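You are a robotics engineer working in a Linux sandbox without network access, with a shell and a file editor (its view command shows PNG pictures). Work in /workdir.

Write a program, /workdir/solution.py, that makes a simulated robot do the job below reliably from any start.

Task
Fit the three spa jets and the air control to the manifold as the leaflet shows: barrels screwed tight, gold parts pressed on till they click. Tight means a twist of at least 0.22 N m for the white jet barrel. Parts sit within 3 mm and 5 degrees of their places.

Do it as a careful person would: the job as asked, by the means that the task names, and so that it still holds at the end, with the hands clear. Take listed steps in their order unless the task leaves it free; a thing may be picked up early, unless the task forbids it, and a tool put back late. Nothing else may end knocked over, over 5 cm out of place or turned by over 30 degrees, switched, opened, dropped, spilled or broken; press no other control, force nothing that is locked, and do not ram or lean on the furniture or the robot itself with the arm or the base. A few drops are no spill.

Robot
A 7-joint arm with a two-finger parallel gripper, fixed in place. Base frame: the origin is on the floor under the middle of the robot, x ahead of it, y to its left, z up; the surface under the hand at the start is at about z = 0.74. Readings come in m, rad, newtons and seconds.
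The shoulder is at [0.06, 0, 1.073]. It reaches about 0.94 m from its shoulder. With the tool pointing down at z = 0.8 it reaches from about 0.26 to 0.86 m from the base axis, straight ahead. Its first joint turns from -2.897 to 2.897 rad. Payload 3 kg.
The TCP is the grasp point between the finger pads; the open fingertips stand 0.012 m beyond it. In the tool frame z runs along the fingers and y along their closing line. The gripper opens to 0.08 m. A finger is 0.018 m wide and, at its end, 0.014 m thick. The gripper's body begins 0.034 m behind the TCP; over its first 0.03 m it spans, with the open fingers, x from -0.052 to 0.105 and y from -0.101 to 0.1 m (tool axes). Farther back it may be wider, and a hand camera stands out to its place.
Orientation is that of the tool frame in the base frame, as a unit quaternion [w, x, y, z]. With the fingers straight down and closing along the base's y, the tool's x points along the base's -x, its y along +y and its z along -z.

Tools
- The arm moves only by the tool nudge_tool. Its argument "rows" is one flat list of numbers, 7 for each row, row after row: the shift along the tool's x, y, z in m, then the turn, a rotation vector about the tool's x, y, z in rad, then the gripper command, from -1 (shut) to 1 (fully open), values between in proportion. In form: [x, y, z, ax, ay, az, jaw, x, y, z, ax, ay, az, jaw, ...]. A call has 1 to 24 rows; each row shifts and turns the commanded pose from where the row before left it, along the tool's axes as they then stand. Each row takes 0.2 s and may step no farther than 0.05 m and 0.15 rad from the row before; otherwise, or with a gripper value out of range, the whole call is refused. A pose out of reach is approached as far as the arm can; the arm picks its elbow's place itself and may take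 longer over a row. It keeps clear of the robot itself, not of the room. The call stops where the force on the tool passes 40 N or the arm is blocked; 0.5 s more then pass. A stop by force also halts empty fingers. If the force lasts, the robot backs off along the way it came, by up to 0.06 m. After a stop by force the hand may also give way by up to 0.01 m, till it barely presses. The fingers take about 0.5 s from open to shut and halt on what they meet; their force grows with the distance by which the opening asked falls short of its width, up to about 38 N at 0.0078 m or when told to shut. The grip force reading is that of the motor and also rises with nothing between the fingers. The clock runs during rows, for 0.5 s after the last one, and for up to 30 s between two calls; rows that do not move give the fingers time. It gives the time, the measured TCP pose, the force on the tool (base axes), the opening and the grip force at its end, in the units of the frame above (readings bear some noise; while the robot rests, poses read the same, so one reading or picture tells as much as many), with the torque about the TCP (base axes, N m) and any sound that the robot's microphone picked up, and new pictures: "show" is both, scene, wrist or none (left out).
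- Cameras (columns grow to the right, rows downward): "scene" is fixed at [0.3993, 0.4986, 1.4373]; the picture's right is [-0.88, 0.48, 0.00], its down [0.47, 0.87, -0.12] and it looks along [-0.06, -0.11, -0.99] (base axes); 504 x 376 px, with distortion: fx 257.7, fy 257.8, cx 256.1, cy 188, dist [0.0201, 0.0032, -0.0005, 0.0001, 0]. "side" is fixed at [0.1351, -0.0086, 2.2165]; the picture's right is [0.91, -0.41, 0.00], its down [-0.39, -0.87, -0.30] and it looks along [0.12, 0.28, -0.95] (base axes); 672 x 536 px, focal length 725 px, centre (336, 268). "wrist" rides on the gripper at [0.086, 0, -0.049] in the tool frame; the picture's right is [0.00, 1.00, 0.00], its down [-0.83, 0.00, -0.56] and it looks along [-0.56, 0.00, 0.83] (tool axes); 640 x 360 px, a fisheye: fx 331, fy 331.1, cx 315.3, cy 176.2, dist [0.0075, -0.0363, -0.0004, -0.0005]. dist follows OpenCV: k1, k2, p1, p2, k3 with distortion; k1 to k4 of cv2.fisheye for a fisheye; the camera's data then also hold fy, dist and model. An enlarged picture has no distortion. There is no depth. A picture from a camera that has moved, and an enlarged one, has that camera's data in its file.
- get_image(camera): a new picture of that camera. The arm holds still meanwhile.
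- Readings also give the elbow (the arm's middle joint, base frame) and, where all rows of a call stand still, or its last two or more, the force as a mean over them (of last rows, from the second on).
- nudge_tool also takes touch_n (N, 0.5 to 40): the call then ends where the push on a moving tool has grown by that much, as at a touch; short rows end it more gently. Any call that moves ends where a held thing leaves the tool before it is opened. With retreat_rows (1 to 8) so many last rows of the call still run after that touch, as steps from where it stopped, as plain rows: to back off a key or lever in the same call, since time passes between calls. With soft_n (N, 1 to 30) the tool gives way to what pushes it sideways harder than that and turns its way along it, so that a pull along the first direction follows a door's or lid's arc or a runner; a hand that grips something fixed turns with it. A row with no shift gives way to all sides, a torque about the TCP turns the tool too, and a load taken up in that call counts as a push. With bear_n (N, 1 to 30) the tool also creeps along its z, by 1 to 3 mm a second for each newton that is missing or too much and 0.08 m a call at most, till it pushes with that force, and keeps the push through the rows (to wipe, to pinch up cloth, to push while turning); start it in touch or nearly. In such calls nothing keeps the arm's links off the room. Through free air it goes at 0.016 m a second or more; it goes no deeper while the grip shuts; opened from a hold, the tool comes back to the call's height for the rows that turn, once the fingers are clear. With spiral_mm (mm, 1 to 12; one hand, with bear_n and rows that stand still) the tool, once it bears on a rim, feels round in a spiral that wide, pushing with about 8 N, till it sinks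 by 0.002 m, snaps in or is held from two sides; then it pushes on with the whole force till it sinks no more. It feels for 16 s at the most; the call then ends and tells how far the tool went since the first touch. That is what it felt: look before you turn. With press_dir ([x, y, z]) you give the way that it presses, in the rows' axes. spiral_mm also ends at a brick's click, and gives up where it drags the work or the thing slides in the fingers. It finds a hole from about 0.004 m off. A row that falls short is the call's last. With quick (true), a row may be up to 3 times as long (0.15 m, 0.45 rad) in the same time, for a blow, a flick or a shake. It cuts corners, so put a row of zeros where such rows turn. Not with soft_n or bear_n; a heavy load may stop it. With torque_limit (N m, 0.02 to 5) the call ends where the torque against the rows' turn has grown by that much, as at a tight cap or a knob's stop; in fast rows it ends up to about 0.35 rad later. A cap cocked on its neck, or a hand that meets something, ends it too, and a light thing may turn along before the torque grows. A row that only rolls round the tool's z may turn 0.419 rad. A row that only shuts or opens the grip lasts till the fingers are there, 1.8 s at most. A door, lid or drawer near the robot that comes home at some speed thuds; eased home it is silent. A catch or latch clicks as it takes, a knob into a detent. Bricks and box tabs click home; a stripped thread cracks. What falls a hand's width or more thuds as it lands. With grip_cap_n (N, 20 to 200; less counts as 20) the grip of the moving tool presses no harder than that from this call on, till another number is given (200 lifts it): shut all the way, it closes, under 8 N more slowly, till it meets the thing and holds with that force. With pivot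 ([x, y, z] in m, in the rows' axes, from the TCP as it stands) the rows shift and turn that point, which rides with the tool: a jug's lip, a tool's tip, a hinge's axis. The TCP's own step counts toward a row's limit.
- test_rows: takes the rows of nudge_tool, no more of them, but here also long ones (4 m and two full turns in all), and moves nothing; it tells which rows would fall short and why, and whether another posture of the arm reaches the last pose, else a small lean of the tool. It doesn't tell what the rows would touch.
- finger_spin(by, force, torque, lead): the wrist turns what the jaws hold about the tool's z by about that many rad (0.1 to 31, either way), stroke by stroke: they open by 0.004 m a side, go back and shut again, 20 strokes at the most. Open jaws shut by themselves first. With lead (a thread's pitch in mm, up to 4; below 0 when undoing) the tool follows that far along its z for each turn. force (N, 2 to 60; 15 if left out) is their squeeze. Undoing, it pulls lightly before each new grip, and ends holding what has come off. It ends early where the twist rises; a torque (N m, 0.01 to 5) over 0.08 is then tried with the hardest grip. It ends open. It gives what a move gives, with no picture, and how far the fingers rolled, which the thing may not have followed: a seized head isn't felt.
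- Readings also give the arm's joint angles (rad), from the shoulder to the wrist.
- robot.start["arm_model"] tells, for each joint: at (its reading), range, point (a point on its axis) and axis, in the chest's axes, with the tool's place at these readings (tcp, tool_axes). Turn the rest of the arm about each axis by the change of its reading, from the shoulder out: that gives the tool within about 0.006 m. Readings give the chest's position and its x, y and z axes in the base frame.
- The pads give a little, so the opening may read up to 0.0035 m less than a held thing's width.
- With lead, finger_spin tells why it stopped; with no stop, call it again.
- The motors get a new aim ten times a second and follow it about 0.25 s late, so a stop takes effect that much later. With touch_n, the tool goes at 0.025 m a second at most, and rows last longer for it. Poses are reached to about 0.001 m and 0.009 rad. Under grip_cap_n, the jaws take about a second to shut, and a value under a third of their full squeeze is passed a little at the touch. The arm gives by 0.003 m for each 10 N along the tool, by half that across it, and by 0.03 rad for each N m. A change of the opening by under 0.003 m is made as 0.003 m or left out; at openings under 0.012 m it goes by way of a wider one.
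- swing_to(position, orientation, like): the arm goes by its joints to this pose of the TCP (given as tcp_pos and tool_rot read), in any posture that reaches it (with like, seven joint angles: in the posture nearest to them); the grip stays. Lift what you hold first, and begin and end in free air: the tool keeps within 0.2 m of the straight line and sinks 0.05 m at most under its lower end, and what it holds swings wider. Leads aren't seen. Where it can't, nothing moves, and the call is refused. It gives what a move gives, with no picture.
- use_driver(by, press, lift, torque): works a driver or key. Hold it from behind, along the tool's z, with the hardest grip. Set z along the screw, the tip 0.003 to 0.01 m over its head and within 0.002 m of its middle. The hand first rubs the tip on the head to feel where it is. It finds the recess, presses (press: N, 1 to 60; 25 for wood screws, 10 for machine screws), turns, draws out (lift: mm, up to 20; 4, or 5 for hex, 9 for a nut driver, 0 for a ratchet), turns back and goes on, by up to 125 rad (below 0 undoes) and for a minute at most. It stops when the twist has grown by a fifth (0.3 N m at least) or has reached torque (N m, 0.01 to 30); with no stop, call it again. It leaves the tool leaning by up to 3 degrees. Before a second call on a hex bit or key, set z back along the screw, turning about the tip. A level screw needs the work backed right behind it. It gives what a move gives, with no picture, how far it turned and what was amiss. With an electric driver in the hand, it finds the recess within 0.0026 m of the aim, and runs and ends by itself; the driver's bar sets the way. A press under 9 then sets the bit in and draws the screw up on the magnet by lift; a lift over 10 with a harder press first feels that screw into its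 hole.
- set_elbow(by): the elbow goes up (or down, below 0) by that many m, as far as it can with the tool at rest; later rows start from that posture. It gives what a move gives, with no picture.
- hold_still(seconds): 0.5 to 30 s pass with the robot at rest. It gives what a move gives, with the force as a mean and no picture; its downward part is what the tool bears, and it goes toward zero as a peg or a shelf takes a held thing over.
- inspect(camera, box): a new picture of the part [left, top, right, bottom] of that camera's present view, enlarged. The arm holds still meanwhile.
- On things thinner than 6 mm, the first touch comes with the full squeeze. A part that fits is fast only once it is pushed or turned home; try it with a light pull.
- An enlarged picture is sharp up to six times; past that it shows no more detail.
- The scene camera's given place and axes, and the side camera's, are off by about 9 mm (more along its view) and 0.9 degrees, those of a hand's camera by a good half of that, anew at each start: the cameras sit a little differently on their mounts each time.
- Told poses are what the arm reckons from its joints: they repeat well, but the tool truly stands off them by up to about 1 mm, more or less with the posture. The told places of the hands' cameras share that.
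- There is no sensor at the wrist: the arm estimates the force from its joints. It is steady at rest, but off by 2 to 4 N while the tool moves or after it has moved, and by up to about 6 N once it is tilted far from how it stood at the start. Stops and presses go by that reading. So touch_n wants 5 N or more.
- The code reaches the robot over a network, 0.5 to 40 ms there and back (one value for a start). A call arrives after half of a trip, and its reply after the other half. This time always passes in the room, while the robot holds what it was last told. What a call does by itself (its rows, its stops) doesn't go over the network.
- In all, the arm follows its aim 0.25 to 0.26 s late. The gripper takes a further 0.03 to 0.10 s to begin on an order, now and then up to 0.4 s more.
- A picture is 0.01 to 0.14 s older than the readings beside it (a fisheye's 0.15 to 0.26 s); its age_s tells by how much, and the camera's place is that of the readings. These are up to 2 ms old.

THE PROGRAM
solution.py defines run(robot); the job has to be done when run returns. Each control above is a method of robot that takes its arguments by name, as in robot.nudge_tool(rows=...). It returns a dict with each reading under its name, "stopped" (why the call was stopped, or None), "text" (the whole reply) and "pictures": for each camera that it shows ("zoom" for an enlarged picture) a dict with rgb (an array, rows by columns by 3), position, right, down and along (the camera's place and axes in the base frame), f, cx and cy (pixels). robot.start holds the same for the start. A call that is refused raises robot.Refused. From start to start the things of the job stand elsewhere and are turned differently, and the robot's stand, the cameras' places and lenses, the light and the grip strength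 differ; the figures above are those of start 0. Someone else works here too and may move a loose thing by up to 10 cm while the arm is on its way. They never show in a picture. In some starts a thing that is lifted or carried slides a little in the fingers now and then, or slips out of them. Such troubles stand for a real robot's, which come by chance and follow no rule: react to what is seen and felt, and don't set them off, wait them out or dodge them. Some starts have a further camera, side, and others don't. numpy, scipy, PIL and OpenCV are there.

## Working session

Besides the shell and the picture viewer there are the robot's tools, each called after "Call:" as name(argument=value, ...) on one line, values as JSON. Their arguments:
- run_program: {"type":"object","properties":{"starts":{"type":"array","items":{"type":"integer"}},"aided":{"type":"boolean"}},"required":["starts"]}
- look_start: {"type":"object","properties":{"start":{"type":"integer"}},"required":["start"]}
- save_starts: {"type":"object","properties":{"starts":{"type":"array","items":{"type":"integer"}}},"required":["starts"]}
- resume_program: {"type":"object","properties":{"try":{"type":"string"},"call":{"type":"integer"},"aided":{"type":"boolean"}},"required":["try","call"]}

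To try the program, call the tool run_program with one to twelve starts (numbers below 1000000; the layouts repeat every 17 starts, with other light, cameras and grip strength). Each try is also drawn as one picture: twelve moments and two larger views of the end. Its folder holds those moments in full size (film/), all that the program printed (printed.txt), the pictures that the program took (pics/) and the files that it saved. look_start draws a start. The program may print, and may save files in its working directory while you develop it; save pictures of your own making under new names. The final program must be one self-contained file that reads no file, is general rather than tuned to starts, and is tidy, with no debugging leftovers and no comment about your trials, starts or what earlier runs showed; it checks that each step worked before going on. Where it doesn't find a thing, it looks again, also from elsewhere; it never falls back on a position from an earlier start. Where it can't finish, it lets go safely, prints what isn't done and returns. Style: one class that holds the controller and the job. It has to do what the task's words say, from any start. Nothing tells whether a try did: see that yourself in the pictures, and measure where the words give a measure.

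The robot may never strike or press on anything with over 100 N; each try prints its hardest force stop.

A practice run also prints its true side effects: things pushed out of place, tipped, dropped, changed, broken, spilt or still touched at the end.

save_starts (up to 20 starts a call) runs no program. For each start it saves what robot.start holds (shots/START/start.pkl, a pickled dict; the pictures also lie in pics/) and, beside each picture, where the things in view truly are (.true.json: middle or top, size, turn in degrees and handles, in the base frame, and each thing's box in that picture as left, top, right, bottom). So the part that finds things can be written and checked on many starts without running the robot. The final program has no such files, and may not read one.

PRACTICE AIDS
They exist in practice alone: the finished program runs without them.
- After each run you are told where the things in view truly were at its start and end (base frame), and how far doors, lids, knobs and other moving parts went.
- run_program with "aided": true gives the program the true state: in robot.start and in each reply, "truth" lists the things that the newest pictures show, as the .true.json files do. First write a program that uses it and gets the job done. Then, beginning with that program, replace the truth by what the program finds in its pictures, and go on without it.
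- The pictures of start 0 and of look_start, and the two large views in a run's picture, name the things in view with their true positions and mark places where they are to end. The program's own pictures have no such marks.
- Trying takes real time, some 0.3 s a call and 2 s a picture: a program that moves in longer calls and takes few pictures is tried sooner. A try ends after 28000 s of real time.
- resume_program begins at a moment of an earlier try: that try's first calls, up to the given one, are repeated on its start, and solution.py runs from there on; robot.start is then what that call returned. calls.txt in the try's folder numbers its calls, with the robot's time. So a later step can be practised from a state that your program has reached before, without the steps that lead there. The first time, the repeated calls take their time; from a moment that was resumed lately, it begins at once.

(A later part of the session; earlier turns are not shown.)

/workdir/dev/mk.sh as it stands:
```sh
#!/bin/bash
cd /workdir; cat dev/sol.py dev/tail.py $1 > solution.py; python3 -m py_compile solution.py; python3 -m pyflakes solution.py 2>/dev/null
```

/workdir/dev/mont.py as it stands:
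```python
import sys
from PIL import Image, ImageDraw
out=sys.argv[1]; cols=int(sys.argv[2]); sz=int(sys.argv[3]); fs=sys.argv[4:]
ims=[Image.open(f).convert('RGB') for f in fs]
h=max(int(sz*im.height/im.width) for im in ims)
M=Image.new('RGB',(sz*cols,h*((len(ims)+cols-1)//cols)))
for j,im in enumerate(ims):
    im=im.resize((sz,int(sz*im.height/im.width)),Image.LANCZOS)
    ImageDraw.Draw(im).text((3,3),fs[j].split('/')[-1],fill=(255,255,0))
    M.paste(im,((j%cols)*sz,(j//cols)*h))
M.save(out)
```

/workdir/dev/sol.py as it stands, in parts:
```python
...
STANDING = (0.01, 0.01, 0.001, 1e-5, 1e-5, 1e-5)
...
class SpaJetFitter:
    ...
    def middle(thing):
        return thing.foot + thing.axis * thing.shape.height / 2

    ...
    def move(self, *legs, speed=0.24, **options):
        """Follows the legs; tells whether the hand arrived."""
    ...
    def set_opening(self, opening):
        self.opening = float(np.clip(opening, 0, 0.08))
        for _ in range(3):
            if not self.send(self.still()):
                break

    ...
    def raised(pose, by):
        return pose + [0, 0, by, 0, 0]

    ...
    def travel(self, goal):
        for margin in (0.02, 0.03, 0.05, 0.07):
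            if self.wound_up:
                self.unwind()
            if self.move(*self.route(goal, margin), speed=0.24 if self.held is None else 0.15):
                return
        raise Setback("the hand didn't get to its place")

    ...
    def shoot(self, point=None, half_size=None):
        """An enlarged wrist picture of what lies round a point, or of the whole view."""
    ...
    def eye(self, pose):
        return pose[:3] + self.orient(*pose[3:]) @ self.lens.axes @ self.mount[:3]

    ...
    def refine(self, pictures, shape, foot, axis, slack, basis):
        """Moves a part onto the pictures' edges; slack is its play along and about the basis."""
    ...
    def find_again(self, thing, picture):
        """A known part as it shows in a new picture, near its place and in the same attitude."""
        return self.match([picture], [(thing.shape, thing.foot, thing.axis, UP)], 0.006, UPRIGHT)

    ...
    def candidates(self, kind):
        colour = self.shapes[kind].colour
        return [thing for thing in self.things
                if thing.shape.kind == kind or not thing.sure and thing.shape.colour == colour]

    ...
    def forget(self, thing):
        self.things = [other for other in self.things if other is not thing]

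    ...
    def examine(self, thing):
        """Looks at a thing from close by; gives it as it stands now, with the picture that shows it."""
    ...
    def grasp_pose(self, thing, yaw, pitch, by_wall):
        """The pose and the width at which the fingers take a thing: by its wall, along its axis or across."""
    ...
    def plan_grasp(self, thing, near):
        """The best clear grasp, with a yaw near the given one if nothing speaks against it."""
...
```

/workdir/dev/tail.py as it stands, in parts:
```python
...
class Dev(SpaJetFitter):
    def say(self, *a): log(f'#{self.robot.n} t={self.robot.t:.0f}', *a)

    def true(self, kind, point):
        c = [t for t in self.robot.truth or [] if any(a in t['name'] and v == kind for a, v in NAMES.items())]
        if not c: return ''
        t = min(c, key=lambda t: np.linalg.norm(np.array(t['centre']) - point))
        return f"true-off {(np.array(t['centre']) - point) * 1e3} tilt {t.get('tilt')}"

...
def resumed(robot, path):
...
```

View /tmp/a.png

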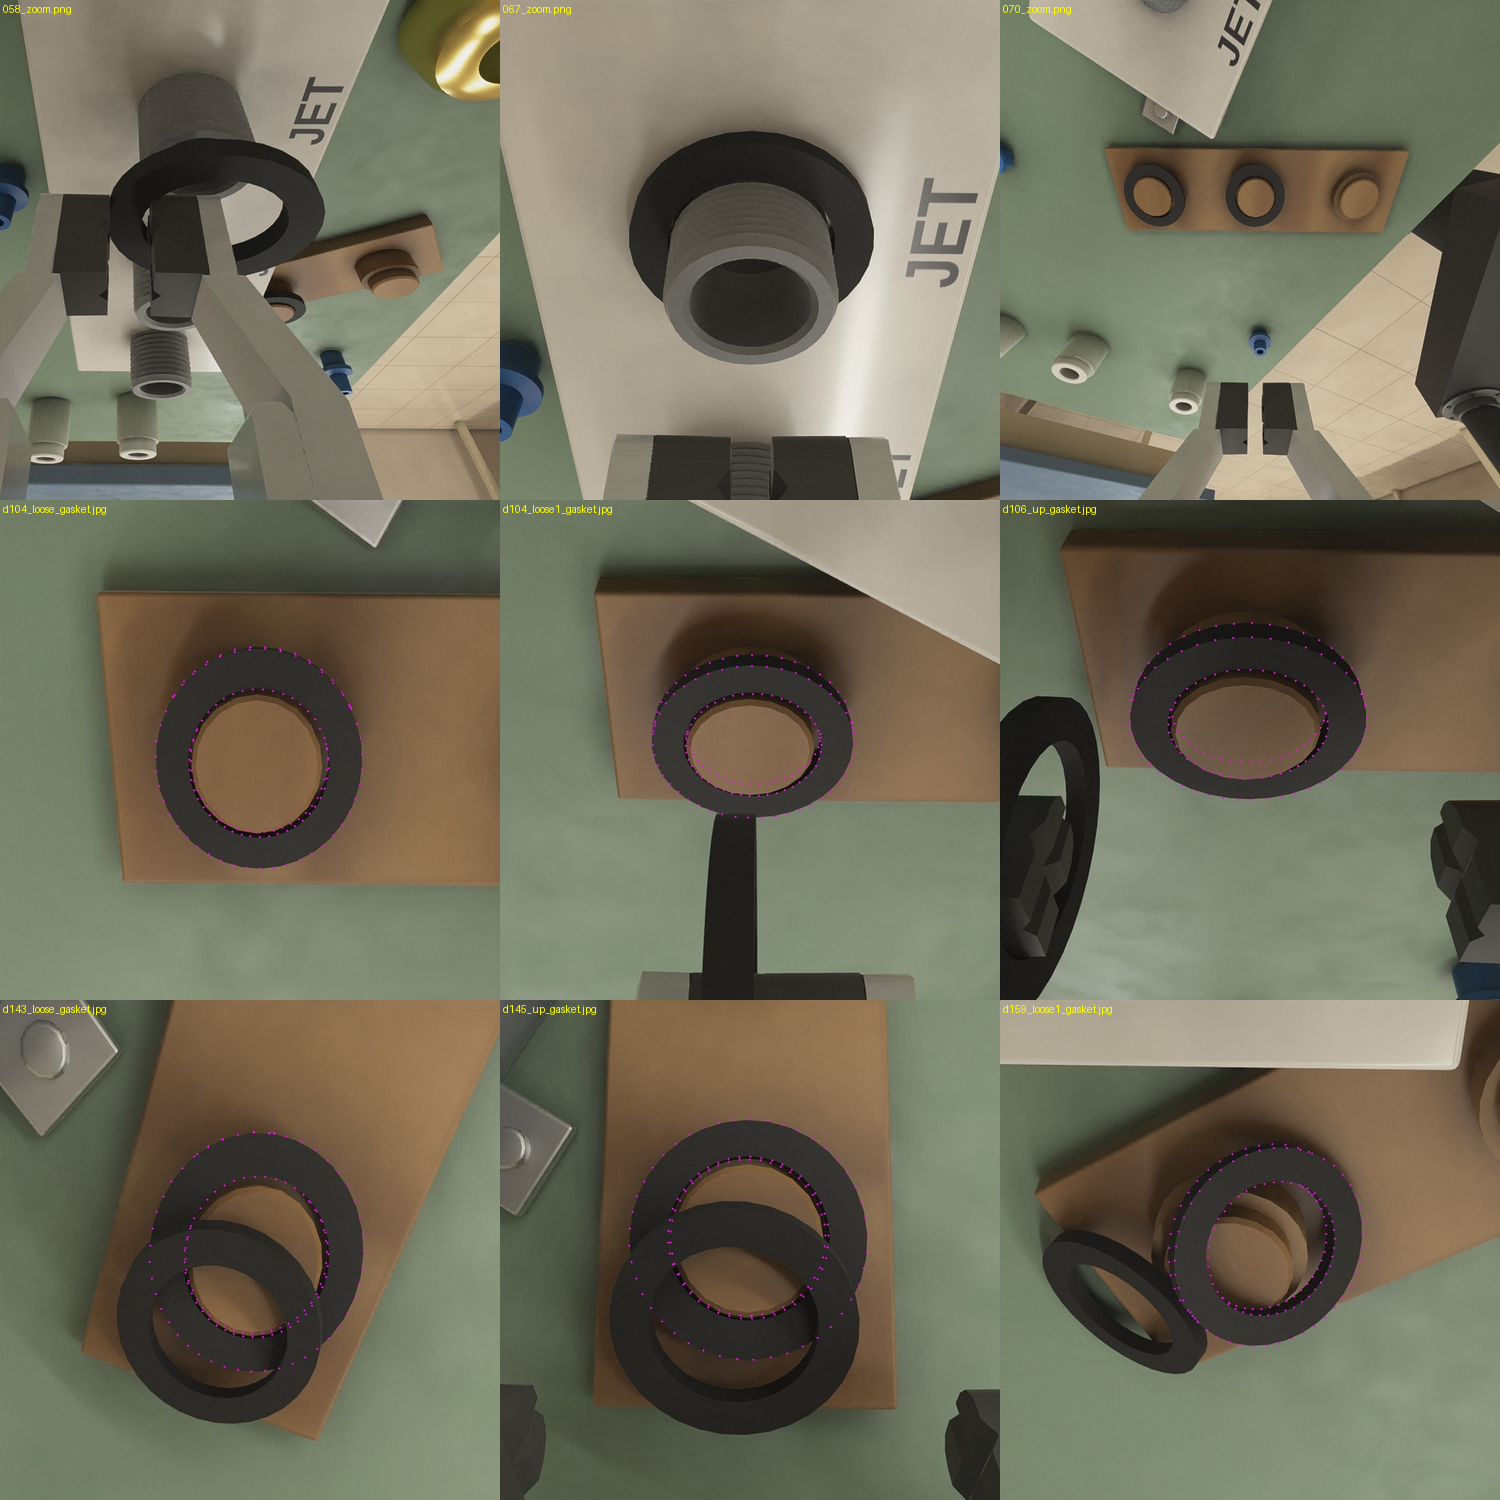

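```bash
cd /workdir; ls dev; ls runs | head -40 | tr '\n' ' '; sed -n 58,70p runs/033_start0/calls.txt | cut -c1-250; grep -l "gasket" runs/00[2-9]*/printed.txt runs/01*/printed.txt 2>/dev/null | tr '\n' ' '
```

```text
ba.npy
base.py
c1.py
cal.pkl
drop.py
e1.py
e2.py
e3.py
e4.py
e5.py
e5lib.py
e6.py
lg.sh
mk.sh
mont.py
off.py
sol.py
sol_half.py
sol_v1.py
sol_v2.py
st.pkl
sum.py
t1.py
t10.py
t11.py
t2.py
t3.log
t3.py
t4.py
t5.py
t6.py
t7.py
t8.py
t9.py
tail.py
v1.py
vz.py
x.py
002_start0 003_start0 004_start0 005_start0 006_start11 007_start0 008_start0 009_start0 010_start0 011_start0 012_start17 012_start23 013_start17 013_start18 013_start19 013_start20 013_start21 013_start22 013_start23 013_start24 013_start25 014_start26 014_start27 014_start28 014_start29 014_start30 014_start31 014_start32 014_start33 015_start0 016_start0 017_start0 018_start0 019_start0 020_start1 020_start2 020_start3 020_start4 021_start0 022_start0 58 113.4 s inspect
59 115.8 s nudge_tool
60 116.8 s nudge_tool
61 118.2 s nudge_tool
62 120.2 s nudge_tool
63 122.9 s nudge_tool
64 124.3 s nudge_tool
65 125.3 s hold_still
66 128.1 s nudge_tool
67 128.1 s inspect
68 131.3 s nudge_tool
69 131.3 s inspect
70 135.1 s nudge_tool
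runs/002_start0/printed.txt runs/005_start0/printed.txt runs/007_start0/printed.txt runs/012_start17/printed.txt runs/012_start23/printed.txt runs/015_start0/printed.txt runs/016_start0/printed.txt runs/017_start0/printed.txt 
```

```bash
cd /workdir; for r in 003 004 005 007 008 009 010 011; do echo "== $r"; head -c 1800 runs/${r}_start0/printed.txt; echo; done
```

```text
== 003
[0.5032 0.4757 1.0734]
leaf p [0.5033 0.4764 1.0739] F [-0.3, 1.8, 0.1] T [-0.32, -0.03, -0.18] w 0.08 gf 0.0 t 3.9
    > joints allow a turn about the tool's z of: [2.443, -3.316]
Traceback (most recent call last):
  File "solution.py", line 60, in run
    r=b.zoom(k=1.0); print(r['text']); print({k:(v if k!='rgb' else v.shape) for k,v in r['pictures']['zoom'].items()})
  File "solution.py", line 47, in zoom
    return s.robot.inspect(camera='wrist',box=[int(cx-w/2),int(cy-h/2),int(cx+w/2),int(cy+h/2)])
           ~~~~~~~~~~~~~~~^^^^^^^^^^^^^^^^^^^^^^^^^^^^^^^^^^^^^^^^^^^^^^^^^^^^^^^^^^^^^^^^^^^^^^
Refused: -5 is not a number from 0 to 640

== 004
leaf p [0.5038 0.4749 1.0736] F [0.0, 1.6, 0.6] T [-0.38, 0.03, -0.24] w 0.08 gf 0.0 t 3.9
    > joints allow a turn about the tool's z of: [2.443, -3.491]
0.45 times; it has an f, cx and cy of its own
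{'position': array([0.45  , 0.3954, 1.099 ]), 'right': array([-0.8308,  0.5565, -0.0043]), 'down': array([0.3681, 0.5553, 0.7457]), 'along': array([ 0.4174,  0.618 , -0.6663]), 'f': 149.2, 'cx': 319.8, 'cy': 319.8, 'age_s': 0.199, 'rgb': (640, 640, 3)}
off [-0.0013  0.001  -0.0012]

== 005
barrel p [0.0872 0.6521 0.8796] F [0.9, -0.1, 0.5] T [-0.29, 0.0, -0.1] w 0.08 gf 0.1 t 2.6
    > joints allow a turn about the tool's z of: [2.094, -4.538]
barrel p [0.0507 0.555  0.871 ] F [0.3, 0.9, 1.4] T [-0.34, 0.25, -0.01] w 0.08 gf 0.1 t 5.4
    > joints allow a turn about the tool's z of: [0.698, -5.411]
gasket p [0.2557 0.4781 0.8766] F [-0.8, 0.0, 0.1] T [0.05, -0.25, -0.08] w 0.08 gf 0.0 t 9.4
    > joints allow a turn about the tool's z of: [3.316, -2.967]
gasket p [0.2893 0.3806 0.868 ] F [2.2, 0.1, 1.0] T [-0.24, 0.34, 0.26] w 0.08 gf 0.2 t 11.8
    > joints allow a turn about the tool's z of: [4.189, -1.396]
nozzle p [0.2897 0.5924 0.8725] F [-0.2, -0.6, 1.1] T [-0.11, 0.09, -0.07] w 0.08 gf 0.1 t 16.0
    > joints allow a turn about the tool's z of: [2.269, -4.538]
nozzle p [0.2247 0.5103 0.8607] F [-0.4, 0.3, -0.4] T [0.03, 0.26, 0.01] w 0.08 gf 0.1 t 18.4
    > joints allow a turn about the tool's z of: [2.967, -5.585]
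port p [0.3313 0.4181 0.9271] F [0.4, 0.2, 1.8] T [-0.02, 0.05, -0.17] w 0.08 gf 0.1 t 21.7
    > joints allow a turn about the tool's z of: [2.618, -3.491]
port p [0.2733 0.333  0.9167] F [1.2, 0.2, -0.2] T [-0.25, 0.49, -0.02] w 0.08 gf 0.1 t 25.2
    > joints allow a turn about the tool's z of: [3.142, -2.094]
air p [0.5195 0.275  0.9273] F [0.3, -0.5, 0.8] T [-0.09, 0.06, -0.16] w 0.08 gf 0.1 t 29.0
    > joints allow a turn about the tool's z of: [2.793, -3.491]
air p [0.4323 0.2184 0.9169] F [2.0, -0.6, -0.5] T [0.04, 0.28, -0.03] w 0.08 gf 0.1 t 31.4
    > joints allow a turn about the tool's z of: [3.316, -3.84]
ring p [0.4417 0.1661 0.8689] F [0.5, -2.6, 0.1] T [0.18, 0.16, -0.09] w 0.08 gf 0.0 t 35.0
    > joints allow a turn about the tool's z of: [1.571, -4.014]
off [0.0243 0.0007 0.0028]
ring p [0.3624 0.1667 0.8617] F [0.1
== 007
barrel p [0.0755 0.6627 0.8794] F [0.7, -0.5, 0.3] T [-0.08, -0.01, -0.19] w 0.08 gf 0.0 t 4.0
    > mean force: [0.81, -0.3, 0.16]
off [-0.0118 -0.0074 -0.0364]
off [-0.0331 -0.0211  0.0334]
barrel p [0.0857 0.669  0.9135] F [0.3, -1.6, -0.1] T [0.23, 0.16, -0.15] w 0.08 gf 0.1 t 8.7
    > mean force: [0.59, -1.5, 0.05]
off [ 0.004  -0.014  -0.0366]
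off [ 0.0081 -0.028  -0.0146]
barrel p [0.0857 0.669  0.9134] F [0.5, -1.5, 0.1] T [0.24, 0.19, -0.15] w 0.08 gf 0.0 t 11.1
    > mean force: [0.57, -1.48, 0.06]
off [-0.0454  0.0317 -0.0366]
off [-0.0907  0.0634  0.0611]
barrel p [0.0857 0.669  0.9134] F [1.0, -2.1, -0.2] T [0.17, 0.19, -0.17] w 0.08 gf 0.1 t 13.5
    > mean force: [0.96, -2.08, -0.33]
off [ 0.      0.     -0.0963]
gasket p [0.2016 0.4195 0.8766] F [-0.9, 0.6, 0.8] T [-0.16, -0.18, 0.01] w 0.08 gf 0.0 t 18.9
    > mean force: [-0.87, 0.41, 0.76]
off [-0.0122 -0.0024 -0.036 ]
off [-0.0379 -0.0086  0.0369]
gasket p [0.2153 0.4229 0.9139] F [0.7, -0.1, 1.3] T [0.03, 0.02, -0.18] w 0.08 gf 0.1 t 23.6
    > mean force: [0.51, 0.02, 1.26]
off [-0.0005 -0.0141 -0.0361]
off [-0.0009 -0.0282 -0.0111]
gasket p [0.2153 0.4229 0.9139] F [0.6, -0.3, 1.2] T [0.05, -0.02, -0.19] w 0.08 gf 0.0 t 26.0
    > mean force: [0.51, -0.01, 1.22]
off [-0.0329  0.0449 -0.0361]
off [-0.0658  0.0898  0.0646]
gasket p [0.2153 0.4229 0.9139] F [0.6, -0.1, 1.3] T [0.03, -0.02, -0.19] w 0.08 gf 0.1 t 28.4
    > mean force: [0.49, -0.02, 1.23]
off [-0.0003  0.     -0.0962]
nozzle p [0.2796 0.6074 0.8709] F [-2.1, -0.6, 0.6] T [-0.19, -0.18, -0.19] w 0.08 gf 0.0 t 34.0
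    > mean force: [-2.04, -0.89, 0.53]
nozzle p [0.3311 0.608  0.871 ] F [-1.1, -0.5, 1.2] T [-0.18, 0.01, -0.16] w 0.08 gf 0.0 t 40.4
    > mean force: [-1.2, -0.45, 1.22]
nozzle p [0.2926 0.6379 0.9195] F [-0.7, -1.1, -0.3
== 008
   fine [-0.05  0.3  -0.2 ] [-0.0016 -0.0011 -1.    ]
   fine [-0.05  0.3  -0.2 ] [-0.0005 -0.0028 -1.    ]
   fine [-0.05  0.3  -0.2 ] [ 0.0038  0.005  -1.    ]
   fine [ 0.35 -0.5   0.2 ] [-0.0005 -0.0028 -1.    ]
down p [0.2267 0.4241 0.7693] F [-0.6, -1.7, 0.3] T [-0.09, -0.16, -0.23] w 0.0621 gf 0.1 t 11.1
    > mean force: [-0.43, -1.14, 0.18]
    > joints allow a turn about the tool's z of: [2.793, -4.538]
grip p [0.2262 0.4242 0.7693] F [0.1, -0.9, 1.2] T [-0.13, -0.17, -0.09] w 0.0442 gf 37.9 t 12.5
    > mean force: [0.02, -1.15, 0.67]
    > joints allow a turn about the tool's z of: [2.793, -4.538]
STOP stopped in row 2: the held thing left the tool; the commanded pose is now the measured one
up p [0.2267 0.4239 0.8393] F [0.5, 0.0, 1.3] T [-0.25, 0.12, -0.02] w 0.0 gf 27.2 t 13.4
    > joints allow a turn about the tool's z of: [2.618, -4.363]
    > stopped in row 2: the held thing left the tool; the commanded pose is now the measured one
   fine [-0.95 -0.2  -0.3 ] [-0.0008 -0.0018 -1.    ]
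   fine [ 0.35  0.1  -0.6 ] [-0.0008 -0.0018 -1.    ]
   fine [0.65 0.1  0.4 ] [-0.0008 -0.0018 -1.    ]
   fine [-0.75 -0.4   0.7 ] [ 0.0031  0.0074 -1.    ]
hover p [0.3316 0.4355 0.8407] F [-0.2, -0.9, 1.1] T [0.01, 0.06, -0.1] w 0.0 gf 27.5 t 21.2
    > mean force: [-0.28, -0.95, 1.08]
    > joints allow a turn about the tool's z of: [4.189, -2.967]
STOP stopped in row 4: the force on the tool changed by as much as was asked; the commanded pose now lies on the row's line, as far along as the tool got
touch z=33.1 p [0.3317 0.436  0.8341] F [1.7, -0.5, 1.9] T [0.05, 0.29, -0.06] w 0.0 gf 27.3 t 22.5
    > joints allow a turn about the tool's z of: [4.189, -2.967]
    > stopped in row 4: the force on the tool changed by as much as was asked; the commanded pose now lies
== 009
   err [-0.4 -0.5  0.4] [0. 0. 0.]
   err [0.15 0.2  0.3 ] [-1.1294  1.6508  0.9692]
   err [-0.15  0.   -0.1 ] [-1.1294  1.6508  0.9692]
   err [0.15 0.2  0.4 ] [-2.1722 -3.9095  0.9692]
down p [0.2279 0.4254 0.7674] F [1.6, 0.0, 3.7] T [-0.22, 0.02, 0.0] w 0.0621 gf 0.1 t 7.7
    > mean force: [1.4, -0.37, 3.61]
    > joints allow a turn about the tool's z of: [2.793, -4.363]
grip p [0.228  0.4252 0.7672] F [0.0, -1.6, 3.6] T [-0.15, -0.11, -0.1] w 0.0446 gf 37.7 t 9.1
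    > mean force: [0.37, -1.18, 3.56]
    > joints allow a turn about the tool's z of: [2.793, -4.363]
   err [ 0.25 -0.4  -0.3 ] [ 0.6076 -4.4284  2.6185]
   err [ 0.55 -0.3  -0.3 ] [ 0.6076 -4.4284  2.6185]
up p [0.2283 0.4249 0.9297] F [0.4, -0.9, 1.1] T [-0.03, 0.02, 0.0] w 0.0202 gf 38.1 t 12.3
    > mean force: [0.28, -1.19, 1.32]
    > joints allow a turn about the tool's z of: [2.094, -3.491]
   err [ 0.35 -0.2  -0.5 ] [ 1.5298  3.6979 -8.4326]
   err [ 0.15 -0.6  -0.3 ] [1.5294 3.6967 0.4929]
hover p [0.334  0.4363 0.8377] F [-0.5, -2.2, 2.3] T [0.05, 0.03, -0.08] w 0.0202 gf 37.5 t 16.8
    > mean force: [-0.34, -1.86, 1.6]
    > joints allow a turn about the tool's z of: [4.189, -2.967]
STOP stopped in row 5: the force on the tool changed by as much as was asked; the commanded pose now lies on the row's line, as far along as the tool got
touch z=33.4 p [0.3348 0.4371 0.8344] F [-1.8, -0.8, 3.8] T [-0.25, -0.15, 0.04] w 0.0202 gf 37.8 t 18.2
    > joints allow a turn about the tool's z of: [4.189, -2.967]
    > stopped in row 5: the force on the tool changed by as much as was asked; the commanded pose now lies on the row's line, as far along as the tool got
open p [0.3339 0.4362 0.834 ] F [-1.6, -0.6, 0.8] T [-0.08, 0.01, 0.0] w 0.0543 gf 0.0 t 19.2
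    > mean force: [-1.56, -0.4, 0.82]
    > 
== 010
spin z=35.8 p [0.334  0.4364 0.8368] F [1.3, -1.6, 0.6] T [0.06, -0.05, -0.22] w 0.0662 gf 0.0 t 89.0
    > mean force: [1.14, -1.55, 0.58]
    > fingers rolled: 10.001
    > strokes: 4
[ 1.613  0.386 -0.564  2.328  0.417  0.52   2.082] {'stopped': None, 'time': 89.0, 'tcp_pos': [0.334, 0.4364, 0.8368], 'tool_rot': [0.0, 0.631, 0.775, 0.0], 'force': [1.3, -1.6, 0.6], 'mean force': [1.14, -1.55, 0.58], 'ft_torque': [0.06, -0.05, -0.22], 'grip_width': 0.0662, 'gripper_force': 0.0, 'joint angles': [1.613, 0.386, -0.564, 2.328, 0.417, 0.52, 2.082], 'elbow': [0.096, 0.1851, 1.34], 'chest position': [0.0001, -0.0001, 1.0729], 'chest axes': [[1.0, 0.0, 0.0], [0.0, 1.0, 0.0], [0.0, 0.0, 1.0]], 'fingers rolled': 10.001, 'strokes': 4, 'pictures': {}}
[{'name': 'white jet barrel', 'centre': [0.334, 0.437, 0.832], 'size': [0.045, 0.045, 0.046], 'yaw': 87.0, 'tilt': 0, 'foot_top_z': [0.809, 0.855]}]
spin z=32.9 p [0.3341 0.4364 0.8339] F [0.0, 0.1, 0.7] T [0.0, 0.14, 0.06] w 0.0653 gf 0.0 t 137.6
    > mean force: [0.2, 0.2, 0.61]
    > fingers rolled: 8.587
    > strokes: 5
    > stopped: the twist at the wrist rose to the torque asked for
[ 1.197  0.332 -0.175  2.346  0.11   0.469  0.934] {'stopped': 'the twist at the wrist rose to the torque asked for', 'time': 137.6, 'tcp_pos': [0.3341, 0.4364, 0.8339], 'tool_rot': [0.004, -0.001, 1.0, 0.0], 'force': [0.0, 0.1, 0.7], 'mean force': [0.2, 0.2, 0.61], 'ft_torque': [0.0, 0.14, 0.06], 'grip_width': 0.0653, 'gripper_force': 0.0, 'joint angles': [1.197, 0.332, -0.175, 2.346, 0.11, 0.469, 0.934], 'elbow': [0.139, 0.162, 1.345], 'chest position': [0.0001, -0.0001, 1.0729], 'chest axes': [[1.0, 0.0, 0.0], [0.0, 1.0, 0.0], [0.0, 0.0, 1.0]], 'fingers rolled': 8.587, 'strokes': 5, 'pictures':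 {}}
[{'name': 'white jet barrel', 'centre': [0.33
== 011
   err [-0.3 -0.5 -0.1] [-2.002  1.998  0.   ]
   err [ 0.1  0.3 -0.1] [-2.002  1.998 -0.002]
   err [-0.25 -0.2   0.6 ] [-5.4024 -2.6097  2.2518]
   err [-0.15 -0.2   0.3 ] [ 3.5406 -2.7317  2.2518]
   err [-0.15  0.1  -0.2 ] [0.     0.     0.4512]
down p [0.6652 0.0451 0.7773] F [0.9, 0.3, 1.6] T [-0.21, 0.2, -0.03] w 0.0313 gf 0.0 t 146.6
    > mean force: [1.29, 0.28, 0.93]
    > joints allow a turn about the tool's z of: [3.491, -3.491]
grip p [0.6652 0.0452 0.7773] F [0.7, 0.1, 1.4] T [-0.2, 0.2, 0.0] w 0.0138 gf 37.8 t 147.5
    > mean force: [0.96, 0.33, 1.5]
    > joints allow a turn about the tool's z of: [3.491, -3.491]
   err [-0.45  0.   -0.2 ] [0.     0.     0.4512]
   err [0.25 0.1  0.3 ] [1.8016 0.8703 0.4512]
up p [0.6656 0.0451 0.9303] F [0.2, -1.9, -0.8] T [-0.03, 0.12, -0.17] w 0.0136 gf 37.5 t 150.7
    > mean force: [0.16, -1.75, -0.15]
    > joints allow a turn about the tool's z of: [3.491, -2.793]
   err [0.05 0.1  0.4 ] [-2.9325  3.3783 -3.9691]
   err [ 0.25 -0.2   0.5 ] [-2.9325  3.3783 -3.9691]
hover p [0.3341 0.4367 0.896 ] F [0.4, 0.1, -0.4] T [0.04, -0.06, -0.09] w 0.0136 gf 38.1 t 155.1
    > mean force: [0.47, -0.03, -0.55]
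    > joints allow a turn about the tool's z of: [3.491, -2.443]
STOP stopped in row 5: the force on the tool changed by as much as was asked; the commanded pose now lies on the row's line, as far along as the tool got
touch z=86.1 p [0.3342 0.4374 0.8871] F [-1.4, -0.2, 0.7] T [0.03, -0.24, -0.11] w 0.0136 gf 38.0 t 156.7
    > joints allow a turn about the tool's z of: [4.014, -2.443]
    > stopped in row 5: the force on the tool changed by as much as was asked; the commanded pose now lies on the row's line, as far along as the tool got
open p [0.3342 0.4374 0.8871] F [-1.1, -0.5, 0.9] T [0.07, -0.22, -0.11] w 0.02
```

```bash
cd /workdir; for r in 016 017 018 019; do echo "== $r"; head -c 1500 runs/${r}_start0/printed.txt; echo; done; cat dev/e6.py | head -60; cat dev/x.py | head -40
```

```text
== 016
Trying the gasket again: the part slipped out of the fingers.
Trying the gasket again: the part slipped out of the fingers.
Trying the gasket again: the part slipped out of the fingers.

== 017
Traceback (most recent call last):
  File "solution.py", line 1393, in run
    job.fit('gasket', port)
    ~~~~~~~^^^^^^^^^^^^^^^^
  File "solution.py", line 1362, in fit
    pickle.dump(state, open(f'state{self.robot.n:03d}.pkl', 'wb'))
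    ~~~~~~~~~~~^^^^^^^^^^^^^^^^^^^^^^^^^^^^^^^^^^^^^^^^^^^^^^^^^^^
AttributeError: Can't get local object 'resumed.<locals>.<lambda>'

== 018

== 019

def press(b,k,z):
    for f in (12,20,30):
        b.drop(k,z,f)
        if 'click' in b.r['text']: break
    print({k:v for k,v in b.r.items() if k not in('text','truth')})
def run(robot):
    b=E(robot); b.jaw=0.63
    b.to(b.p+[0,0,0.1])
    b.pick([0.6646,0.0445,0.74],0.0375,0.015,0.9,'spout')
    b.hover(0,0.0375+0.057); b.drop(0,0.0375+0.036); b.hz(); b.free(0.015)
    b.pick([0.4663,0.1657,0.74],0.0145,0.057,0.8,'ring')
    b.hover(0,0.0145+0.082); b.drop(0,0.0145+0.034); press(b,0,0.0145+0.028); b.hz(); b.free(0.057)
    b.pick([0.7727,0.3005,0.74],0.028,0.028,0.8,'spool')
    b.hover(3,0.028+0.028); b.drop(3,0.028+0.0); b.hz(); b.free(0.028)
    b.pick([0.5531,0.0922,0.74],0.0145,0.04,0.8)
    b.hover(3,0.0145+0.052); b.drop(3,0.0145+0.028); press(b,3,0.0145+0.022); b.hz(); b.free(0.04)
    b.to(b.p+[0,0,0.1])
    for k in (0,3):
        p,R=b.campose(PORT[k]+[0,0,0.035],0.8,-0.5,0.25); b.go(p,R); robot.hold_still(seconds=0.5); b.zoom(k=4)
    print([t for t in robot.get_image(camera='scene')['truth'] if t['centre'][2]>0.8])
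def run(robot):
    job = Dev(Spy(robot))
    job.survey()
    np.set_printoptions(precision=2)
    J = np.array([eval(l[l.index('] [') + 2:l.rindex('] [') + 1]) for l in open('joints.txt')])
    job.say('joints', J.min(0), J.max(0), 'mount', job.mount[:3] * 1e3, 'table', job.table * 1e3)
    for t in job.things:
        g = job.plan_grasp(t, job.heading)
        if g is None or abs(g.pose[4]) > 0.3: job.say('grasp', t.shape.kind, t.foot, None if g is None else g.pose[3:])
```

```bash
cd /workdir; for d in runs/02[0-9]_* runs/03*; do if [ -f $d/log.txt ]; then a=$(grep -c "take gasket.* 75[89]\.[0-9]\]" $d/log.txt); b=$(grep -c "clung to its peg" $d/log.txt); c=$(grep -c "gasket slipped" $d/log.txt); e=$(grep -c "gasket had shifted" $d/log.txt); f=$(grep -c "missed the gasket" $d/log.txt); echo "$d pegtakes $a clung $b slipped $c shifted $e missed $f"; fi; done
```

```text
runs/020_start1 pegtakes 2 clung 0 slipped 0 shifted 0 missed 0
runs/020_start2 pegtakes 3 clung 0 slipped 0 shifted 0 missed 0
runs/020_start3 pegtakes 3 clung 0 slipped 0 shifted 0 missed 0
runs/020_start4 pegtakes 3 clung 0 slipped 0 shifted 0 missed 0
runs/021_start0 pegtakes 0 clung 0 slipped 0 shifted 0 missed 0
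runs/022_start0 pegtakes 0 clung 0 slipped 0 shifted 0 missed 0
runs/023_start1 pegtakes 3 clung 0 slipped 0 shifted 0 missed 0
runs/023_start2 pegtakes 3 clung 0 slipped 0 shifted 0 missed 0
runs/023_start3 pegtakes 2 clung 0 slipped 0 shifted 0 missed 0
runs/023_start5 pegtakes 3 clung 0 slipped 0 shifted 0 missed 0
runs/024_start0 pegtakes 3 clung 2 slipped 0 shifted 0 missed 0
runs/025_start12 pegtakes 3 clung 0 slipped 1 shifted 0 missed 0
runs/025_start2 pegtakes 4 clung 1 slipped 0 shifted 0 missed 0
runs/025_start3 pegtakes 3 clung 0 slipped 0 shifted 0 missed 0
runs/025_start4 pegtakes 3 clung 0 slipped 0 shifted 0 missed 0
runs/025_start5 pegtakes 2 clung 0 slipped 0 shifted 0 missed 0
runs/025_start6 pegtakes 3 clung 0 slipped 0 shifted 0 missed 0
runs/026_start4 pegtakes 1 clung 0 slipped 0 shifted 0 missed 0
runs/027_start10 pegtakes 3 clung 0 slipped 2 shifted 0 missed 0
runs/027_start7 pegtakes 0 clung 0 slipped 0 shifted 0 missed 0
runs/027_start8 pegtakes 3 clung 0 slipped 3 shifted 1 missed 0
runs/027_start9 pegtakes 3 clung 0 slipped 3 shifted 1 missed 0
runs/028_start7 pegtakes 0 clung 0 slipped 0 shifted 0 missed 0
runs/029_start8 pegtakes 0 clung 0 slipped 0 shifted 0 missed 0
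runs/030_start7 pegtakes 0 clung 0 slipped 0 shifted 0 missed 0
runs/031_start10 pegtakes 0 clung 0 slipped 0 shifted 0 missed 0
runs/031_start11 pegtakes 0 clung 0 slipped 0 shifted 0 missed 0
runs/031_start14 pegtakes 0 clung 0 slipped 0 shifted 0 missed 0
runs/031_start7 pegtakes 0 clung 0 slipped 0 shifted 0 missed 0
runs/032_start11 pegtakes 0 clung 0 slipped 0 shifted 0 missed 0
runs/032_start14 pegtakes 0 clung 0 slipped 0 shifted 0 missed 0
runs/032_start7 pegtakes 0 clung 0 slipped 0 shifted 0 missed 0
runs/033_start0 pegtakes 2 clung 0 slipped 2 shifted 0 missed 0
runs/033_start1 pegtakes 3 clung 0 slipped 0 shifted 1 missed 0
runs/033_start10 pegtakes 3 clung 1 slipped 0 shifted 1 missed 0
runs/033_start11 pegtakes 2 clung 2 slipped 0 shifted 0 missed 0
runs/033_start13 pegtakes 3 clung 0 slipped 0 shifted 0 missed 0
runs/033_start14 pegtakes 3 clung 0 slipped 0 shifted 0 missed 0
runs/033_start15 pegtakes 0 clung 0 slipped 0 shifted 1 missed 0
runs/033_start16 pegtakes 3 clung 0 slipped 0 shifted 0 missed 0
runs/033_start7 pegtakes 2 clung 0 slipped 0 shifted 0 missed 0
runs/033_start8 pegtakes 2 clung 0 slipped 0 shifted 1 missed 0
runs/033_start9 pegtakes 3 clung 0 slipped 0 shifted 0 missed 0
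```

```bash
cd /workdir; cat > dev/x.py <<'EOF'


def run(robot):
    job = resumed(robot, '033_start0/state022.pkl')
    job.focus = job.ports[1]
    r = job.robot
    for n, w in enumerate((0.045, 0.0442, 0.043)):
        thing, picture = job.examine(min(job.candidates('gasket'), key=lambda t: t.foot[1]))
        grasp = job.plan_grasp(thing, job.pose[3])
        job.opening = grasp.opening
        job.travel(grasp.above)
        close = job.shoot(job.middle(thing), 0.045)
        seen = job.find_again(thing, close)
        thing.foot = job.refine([close, picture], thing.shape, seen.foot, thing.axis, STANDING, np.eye(3)).foot
        pose = job.grasp_pose(thing, *grasp.pose[3:], False)[0]
        job.move(grasp.above + pose - grasp.pose, pose, touch_n=12); job.move(pose, speed=0.02)
        def rep(tag):
            l = r.last
            job.say(tag, 'w', l['grip_width'], 'gf', l['gripper_force'], 'F', l['force'], 'z', l['tcp_pos'][2])
        def pic(tag):
            p = job.shoot(job.pose[:3] + [0, 0, -0.008], 0.045); cv2.imwrite(f'x{n}_{tag}.jpg', p.rgb.astype('u1')[..., ::-1])
            job.say('   truth', job.true('gasket', job.pose[:3]))
        job.set_opening(w); rep(f'grip {w}'); pic('a')
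        job.move(job.raised(pose, 0.012), speed=0.02); rep('lift'); pic('b')
        job.move(job.raised(pose, 0.1)); rep('high')
        job.move(job.raised(pose, 0.1) + [-0.05, 0.1, 0, 0.5, 0]); rep('moved'); pic('c')
        job.forget(thing)
        if n == 2:
            for v in (0.039, 0.035, 0.03, 0.025):
                job.set_opening(v); rep(f'grip {v}'); pic(f'd{v}')
        spot = np.r_[0.13 + 0.03 * n, 0.5 + 0.06 * n, job.table + 0.02, job.pose[3], 0]
        job.move(job.raised(spot, 0.1), spot); job.set_opening(0.06); job.move(job.raised(spot, 0.1))
EOF
dev/mk.sh dev/x.py
```

```text
(no output)
```

Call:
resume_program(try="033_start0", call=22, aided=true)

```text
start 0: the program ran to its end; ended at 108 s after 61 calls; force stops 0; side effects: none; picture: runs/034_start0/film.png
truly, at the start (base frame, m): black gasket middle [0.207, 0.348, 0.76], turned -15.0 degrees; blue nozzle middle [0.062, 0.459, 0.754], turned -35.0 degrees; silver ball spout middle [0.665, 0.045, 0.756], turned -129.0 degrees; black gasket middle [0.228, 0.425, 0.76], turned -15.0 degrees; blue nozzle middle [0.431, 0.459, 0.754], turned -23.0 degrees; silver ball spout middle [0.631, -0.072, 0.756], turned -118.0 degrees; black gasket middle [0.248, 0.503, 0.76], turned -15.0 degrees; blue nozzle middle [0.305, 0.612, 0.754], turned 34.0 degrees; silver ball spout middle [0.547, 0.434, 0.756], turned -144.0 degrees; red air spool middle [0.773, 0.301, 0.76], turned 47.0 degrees; white jet barrel middle [0.097, 0.676, 0.763], turned -88.0 degrees; gold face ring middle [0.354, 0.234, 0.752], turned 128.0 degrees; white jet barrel middle [0.003, 0.575, 0.763], turned -66.0 degrees; gold face ring middle [0.467, 0.166, 0.752], turned -51.0 degrees;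 white jet barrel middle [0.152, 0.759, 0.763], turned -80.0 degrees; gold face ring middle [0.783, 0.158, 0.752], turned 145.0 degrees
truly, at the end (base frame, m): black gasket middle [0.179, 0.373, 0.752], turned 18.0 degrees; blue nozzle middle [0.062, 0.459, 0.754], turned -35.0 degrees; silver ball spout middle [0.665, 0.045, 0.756], turned -129.0 degrees; black gasket middle [0.228, 0.426, 0.76], turned -11.0 degrees; blue nozzle middle [0.431, 0.459, 0.754], turned -23.0 degrees; silver ball spout middle [0.631, -0.072, 0.756], turned -118.0 degrees; black gasket middle [0.249, 0.507, 0.761], turned -15.0 degrees; blue nozzle middle [0.305, 0.612, 0.754], turned 34.0 degrees; silver ball spout middle [0.547, 0.434, 0.756], turned -144.0 degrees; red air spool middle [0.773, 0.301, 0.76], turned 47.0 degrees; white jet barrel middle [0.097, 0.676, 0.763], turned -88.0 degrees; gold face ring middle [0.354, 0.234, 0.752], turned 128.0 degrees; white jet barrel middle [0.003, 0.575, 0.763], turned -66.0 degrees; gold face ring middle [0.467, 0.166, 0.752], turned -51.0 degrees; white jet barrel middle [0.152, 0.759, 0.763], turned -80.0 degrees; gold face ring middle [0.783, 0.158, 0.752], turned 145.0 degrees
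```

```bash
cd /workdir/runs/034_start0; cut -c1-200 log.txt; python3 /workdir/dev/mont.py /tmp/a.png 3 400 x0_a.jpg x0_b.jpg x0_c.jpg x1_a.jpg x1_b.jpg x1_c.jpg x2_a.jpg x2_b.jpg x2_c.jpg
```

```text
#27 t=51 up gasket s=0.58 d [-1.   0.3  0. ] ax [ 0. -0.] true-off [ 0.5  0.3 -0.1] tilt 0
#30 t=55 grip 0.045 w 0.046 gf 2.8 F [0.5, -0.5, 0.3] z 0.7615
#31 t=55    truth true-off [-0.2  0.5 -1.5] tilt 1
#32 t=57 lift w 0.0453 gf 0.4 F [-0.9, -0.3, -1.1] z 0.7736
#33 t=57    truth true-off [ 1.   0.4 -2.6] tilt 1
#34 t=58 high w 0.0453 gf 2.0 F [0.6, -1.2, -1.0] z 0.8619
#35 t=60 moved w 0.0451 gf 0.1 F [0.2, -0.3, 1.7] z 0.8617
#36 t=60    truth true-off [  0.1   0.2 -23.7] tilt 29
   #37 nudge_tool {} ['stopped in row 1: the held thing left the tool'] F [-0.4, 0.0, -0.7] z 861.3
#42 t=66 things - [] + [('barrel?', [176, 377, 763])]
#44 t=70 up gasket s=0.68 d [-0.4  0.1  0. ] ax [0. 0.] true-off [ 0.5  0.4 -0.1] tilt 0
#47 t=74 grip 0.0442 w 0.0451 gf 2.9 F [0.1, -1.2, -0.3] z 0.7621
#48 t=74    truth true-off [ 0.   0.2 -2.1] tilt 0
   #49 nudge_tool {} ['stopped in row 4: the held thing left the tool'] F [0.2, -0.1, 1.7] z 773.6
#50 t=76 lift w 0.0446 gf 1.6 F [0.0, -0.3, 1.4] z 0.7734
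#51 t=76    truth true-off [-0.1 -0.1 -7.4] tilt 0
   #52 nudge_tool {} ['heard: thud'] F [1.8, -1.5, 1.6] z 861.6
#52 t=78 high w 0.0442 gf 0.1 F [1.8, -1.5, 1.6] z 0.8616
#53 t=79 moved w 0.0442 gf 0.0 F [0.6, -0.7, 1.9] z 0.8622
#54 t=79    truth true-off [  70.3  -22.5 -102.2] tilt 0
#59 t=87 things - [] + [('gasket', [228, 425, 760])]
#61 t=90 up gasket s=0.51 d [-1.2  0.3  0. ] ax [ 0. -0.] true-off [ 0.2  0.4 -0.1] tilt 0
#64 t=94 grip 0.043 w 0.0455 gf 11.4 F [1.0, -0.5, -1.1] z 0.7618
#65 t=94    truth true-off [-0.1  0.2 -0.8] tilt 4
   #66 nudge_tool {} ['stopped in row 4: the held thing left the tool'] F [-0.1, -0.1, 0.0] z 772.2
#67 t=96 lift w 0.0446 gf 7.6 F [0.2, -0.4, 0.0] z 0.7718
#68 t=96    truth true-off [-0.1  0.5 -6.8] tilt 4
   #69 nudge_tool {} ['stopped in row 2: the held thing left the tool'] F [0.6, -0.8, 1.2] z 830.4
#70 t=98 high w 0.0426 gf 0.0 F [0.7, -0.1, 0.4] z 0.8304
#71 t=100 moved w 0.0426 gf 0.1 F [1.0, -0.9, 0.8] z 0.8617
#72 t=100    truth true-off [  50.2  -95.  -100.7] tilt 20
#73 t=101 grip 0.039 w 0.0386 gf 0.0 F [1.0, -0.9, 0.8] z 0.8617
#74 t=101    truth true-off [  50.2  -95.  -100.7] tilt 20
#75 t=102 grip 0.035 w 0.0345 gf 0.2 F [0.9, -0.9, 0.7] z 0.8617
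#76 t=102    truth true-off [  50.2  -95.  -100.7] tilt 20
#77 t=103 grip 0.03 w 0.0297 gf 0.1 F [0.9, -0.9, 0.8] z 0.8617
#78 t=103    truth true-off [  50.2  -95.  -100.7] tilt 20
#79 t=104 grip 0.025 w 0.0246 gf 0.1 F [0.9, -1.0, 0.9] z 0.8617
#80 t=104    truth true-off [  50.2  -95.  -100.7] tilt 20
```

View /tmp/a.png

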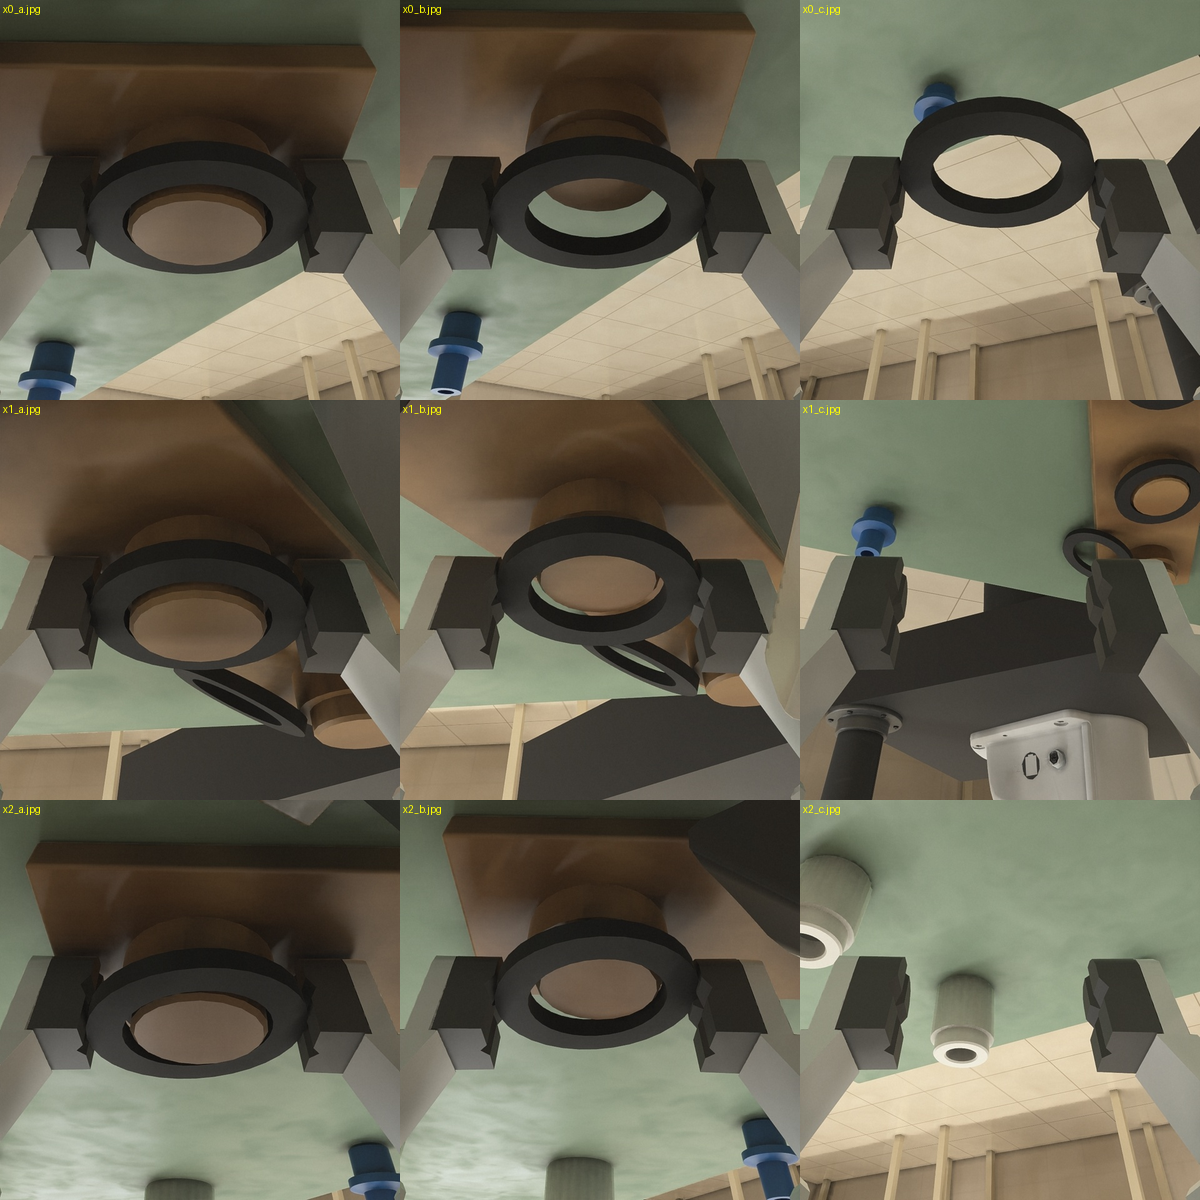

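```bash
cd /workdir/runs/034_start0; python3 -c "
from PIL import Image, ImageEnhance
import numpy as np
ims=[]
for f in ('x2_c.jpg','x0_b.jpg'):
    a=np.array(Image.open(f)).astype(float); a=(np.clip(a/140,0,1)**0.8*255).astype('u1'); im=Image.fromarray(a)
    ims+= [im.crop((20,220,220,460)).resize((500,600),Image.BICUBIC), im.crop((420,220,620,460)).resize((500,600),Image.BICUBIC)]
o=Image.new('RGB',(1000,1200))
for i,m in enumerate(ims): o.paste(m,(500*(i%2),600*(i//2)))
o.save('/tmp/a.png')"
```

```text
(no output)
```

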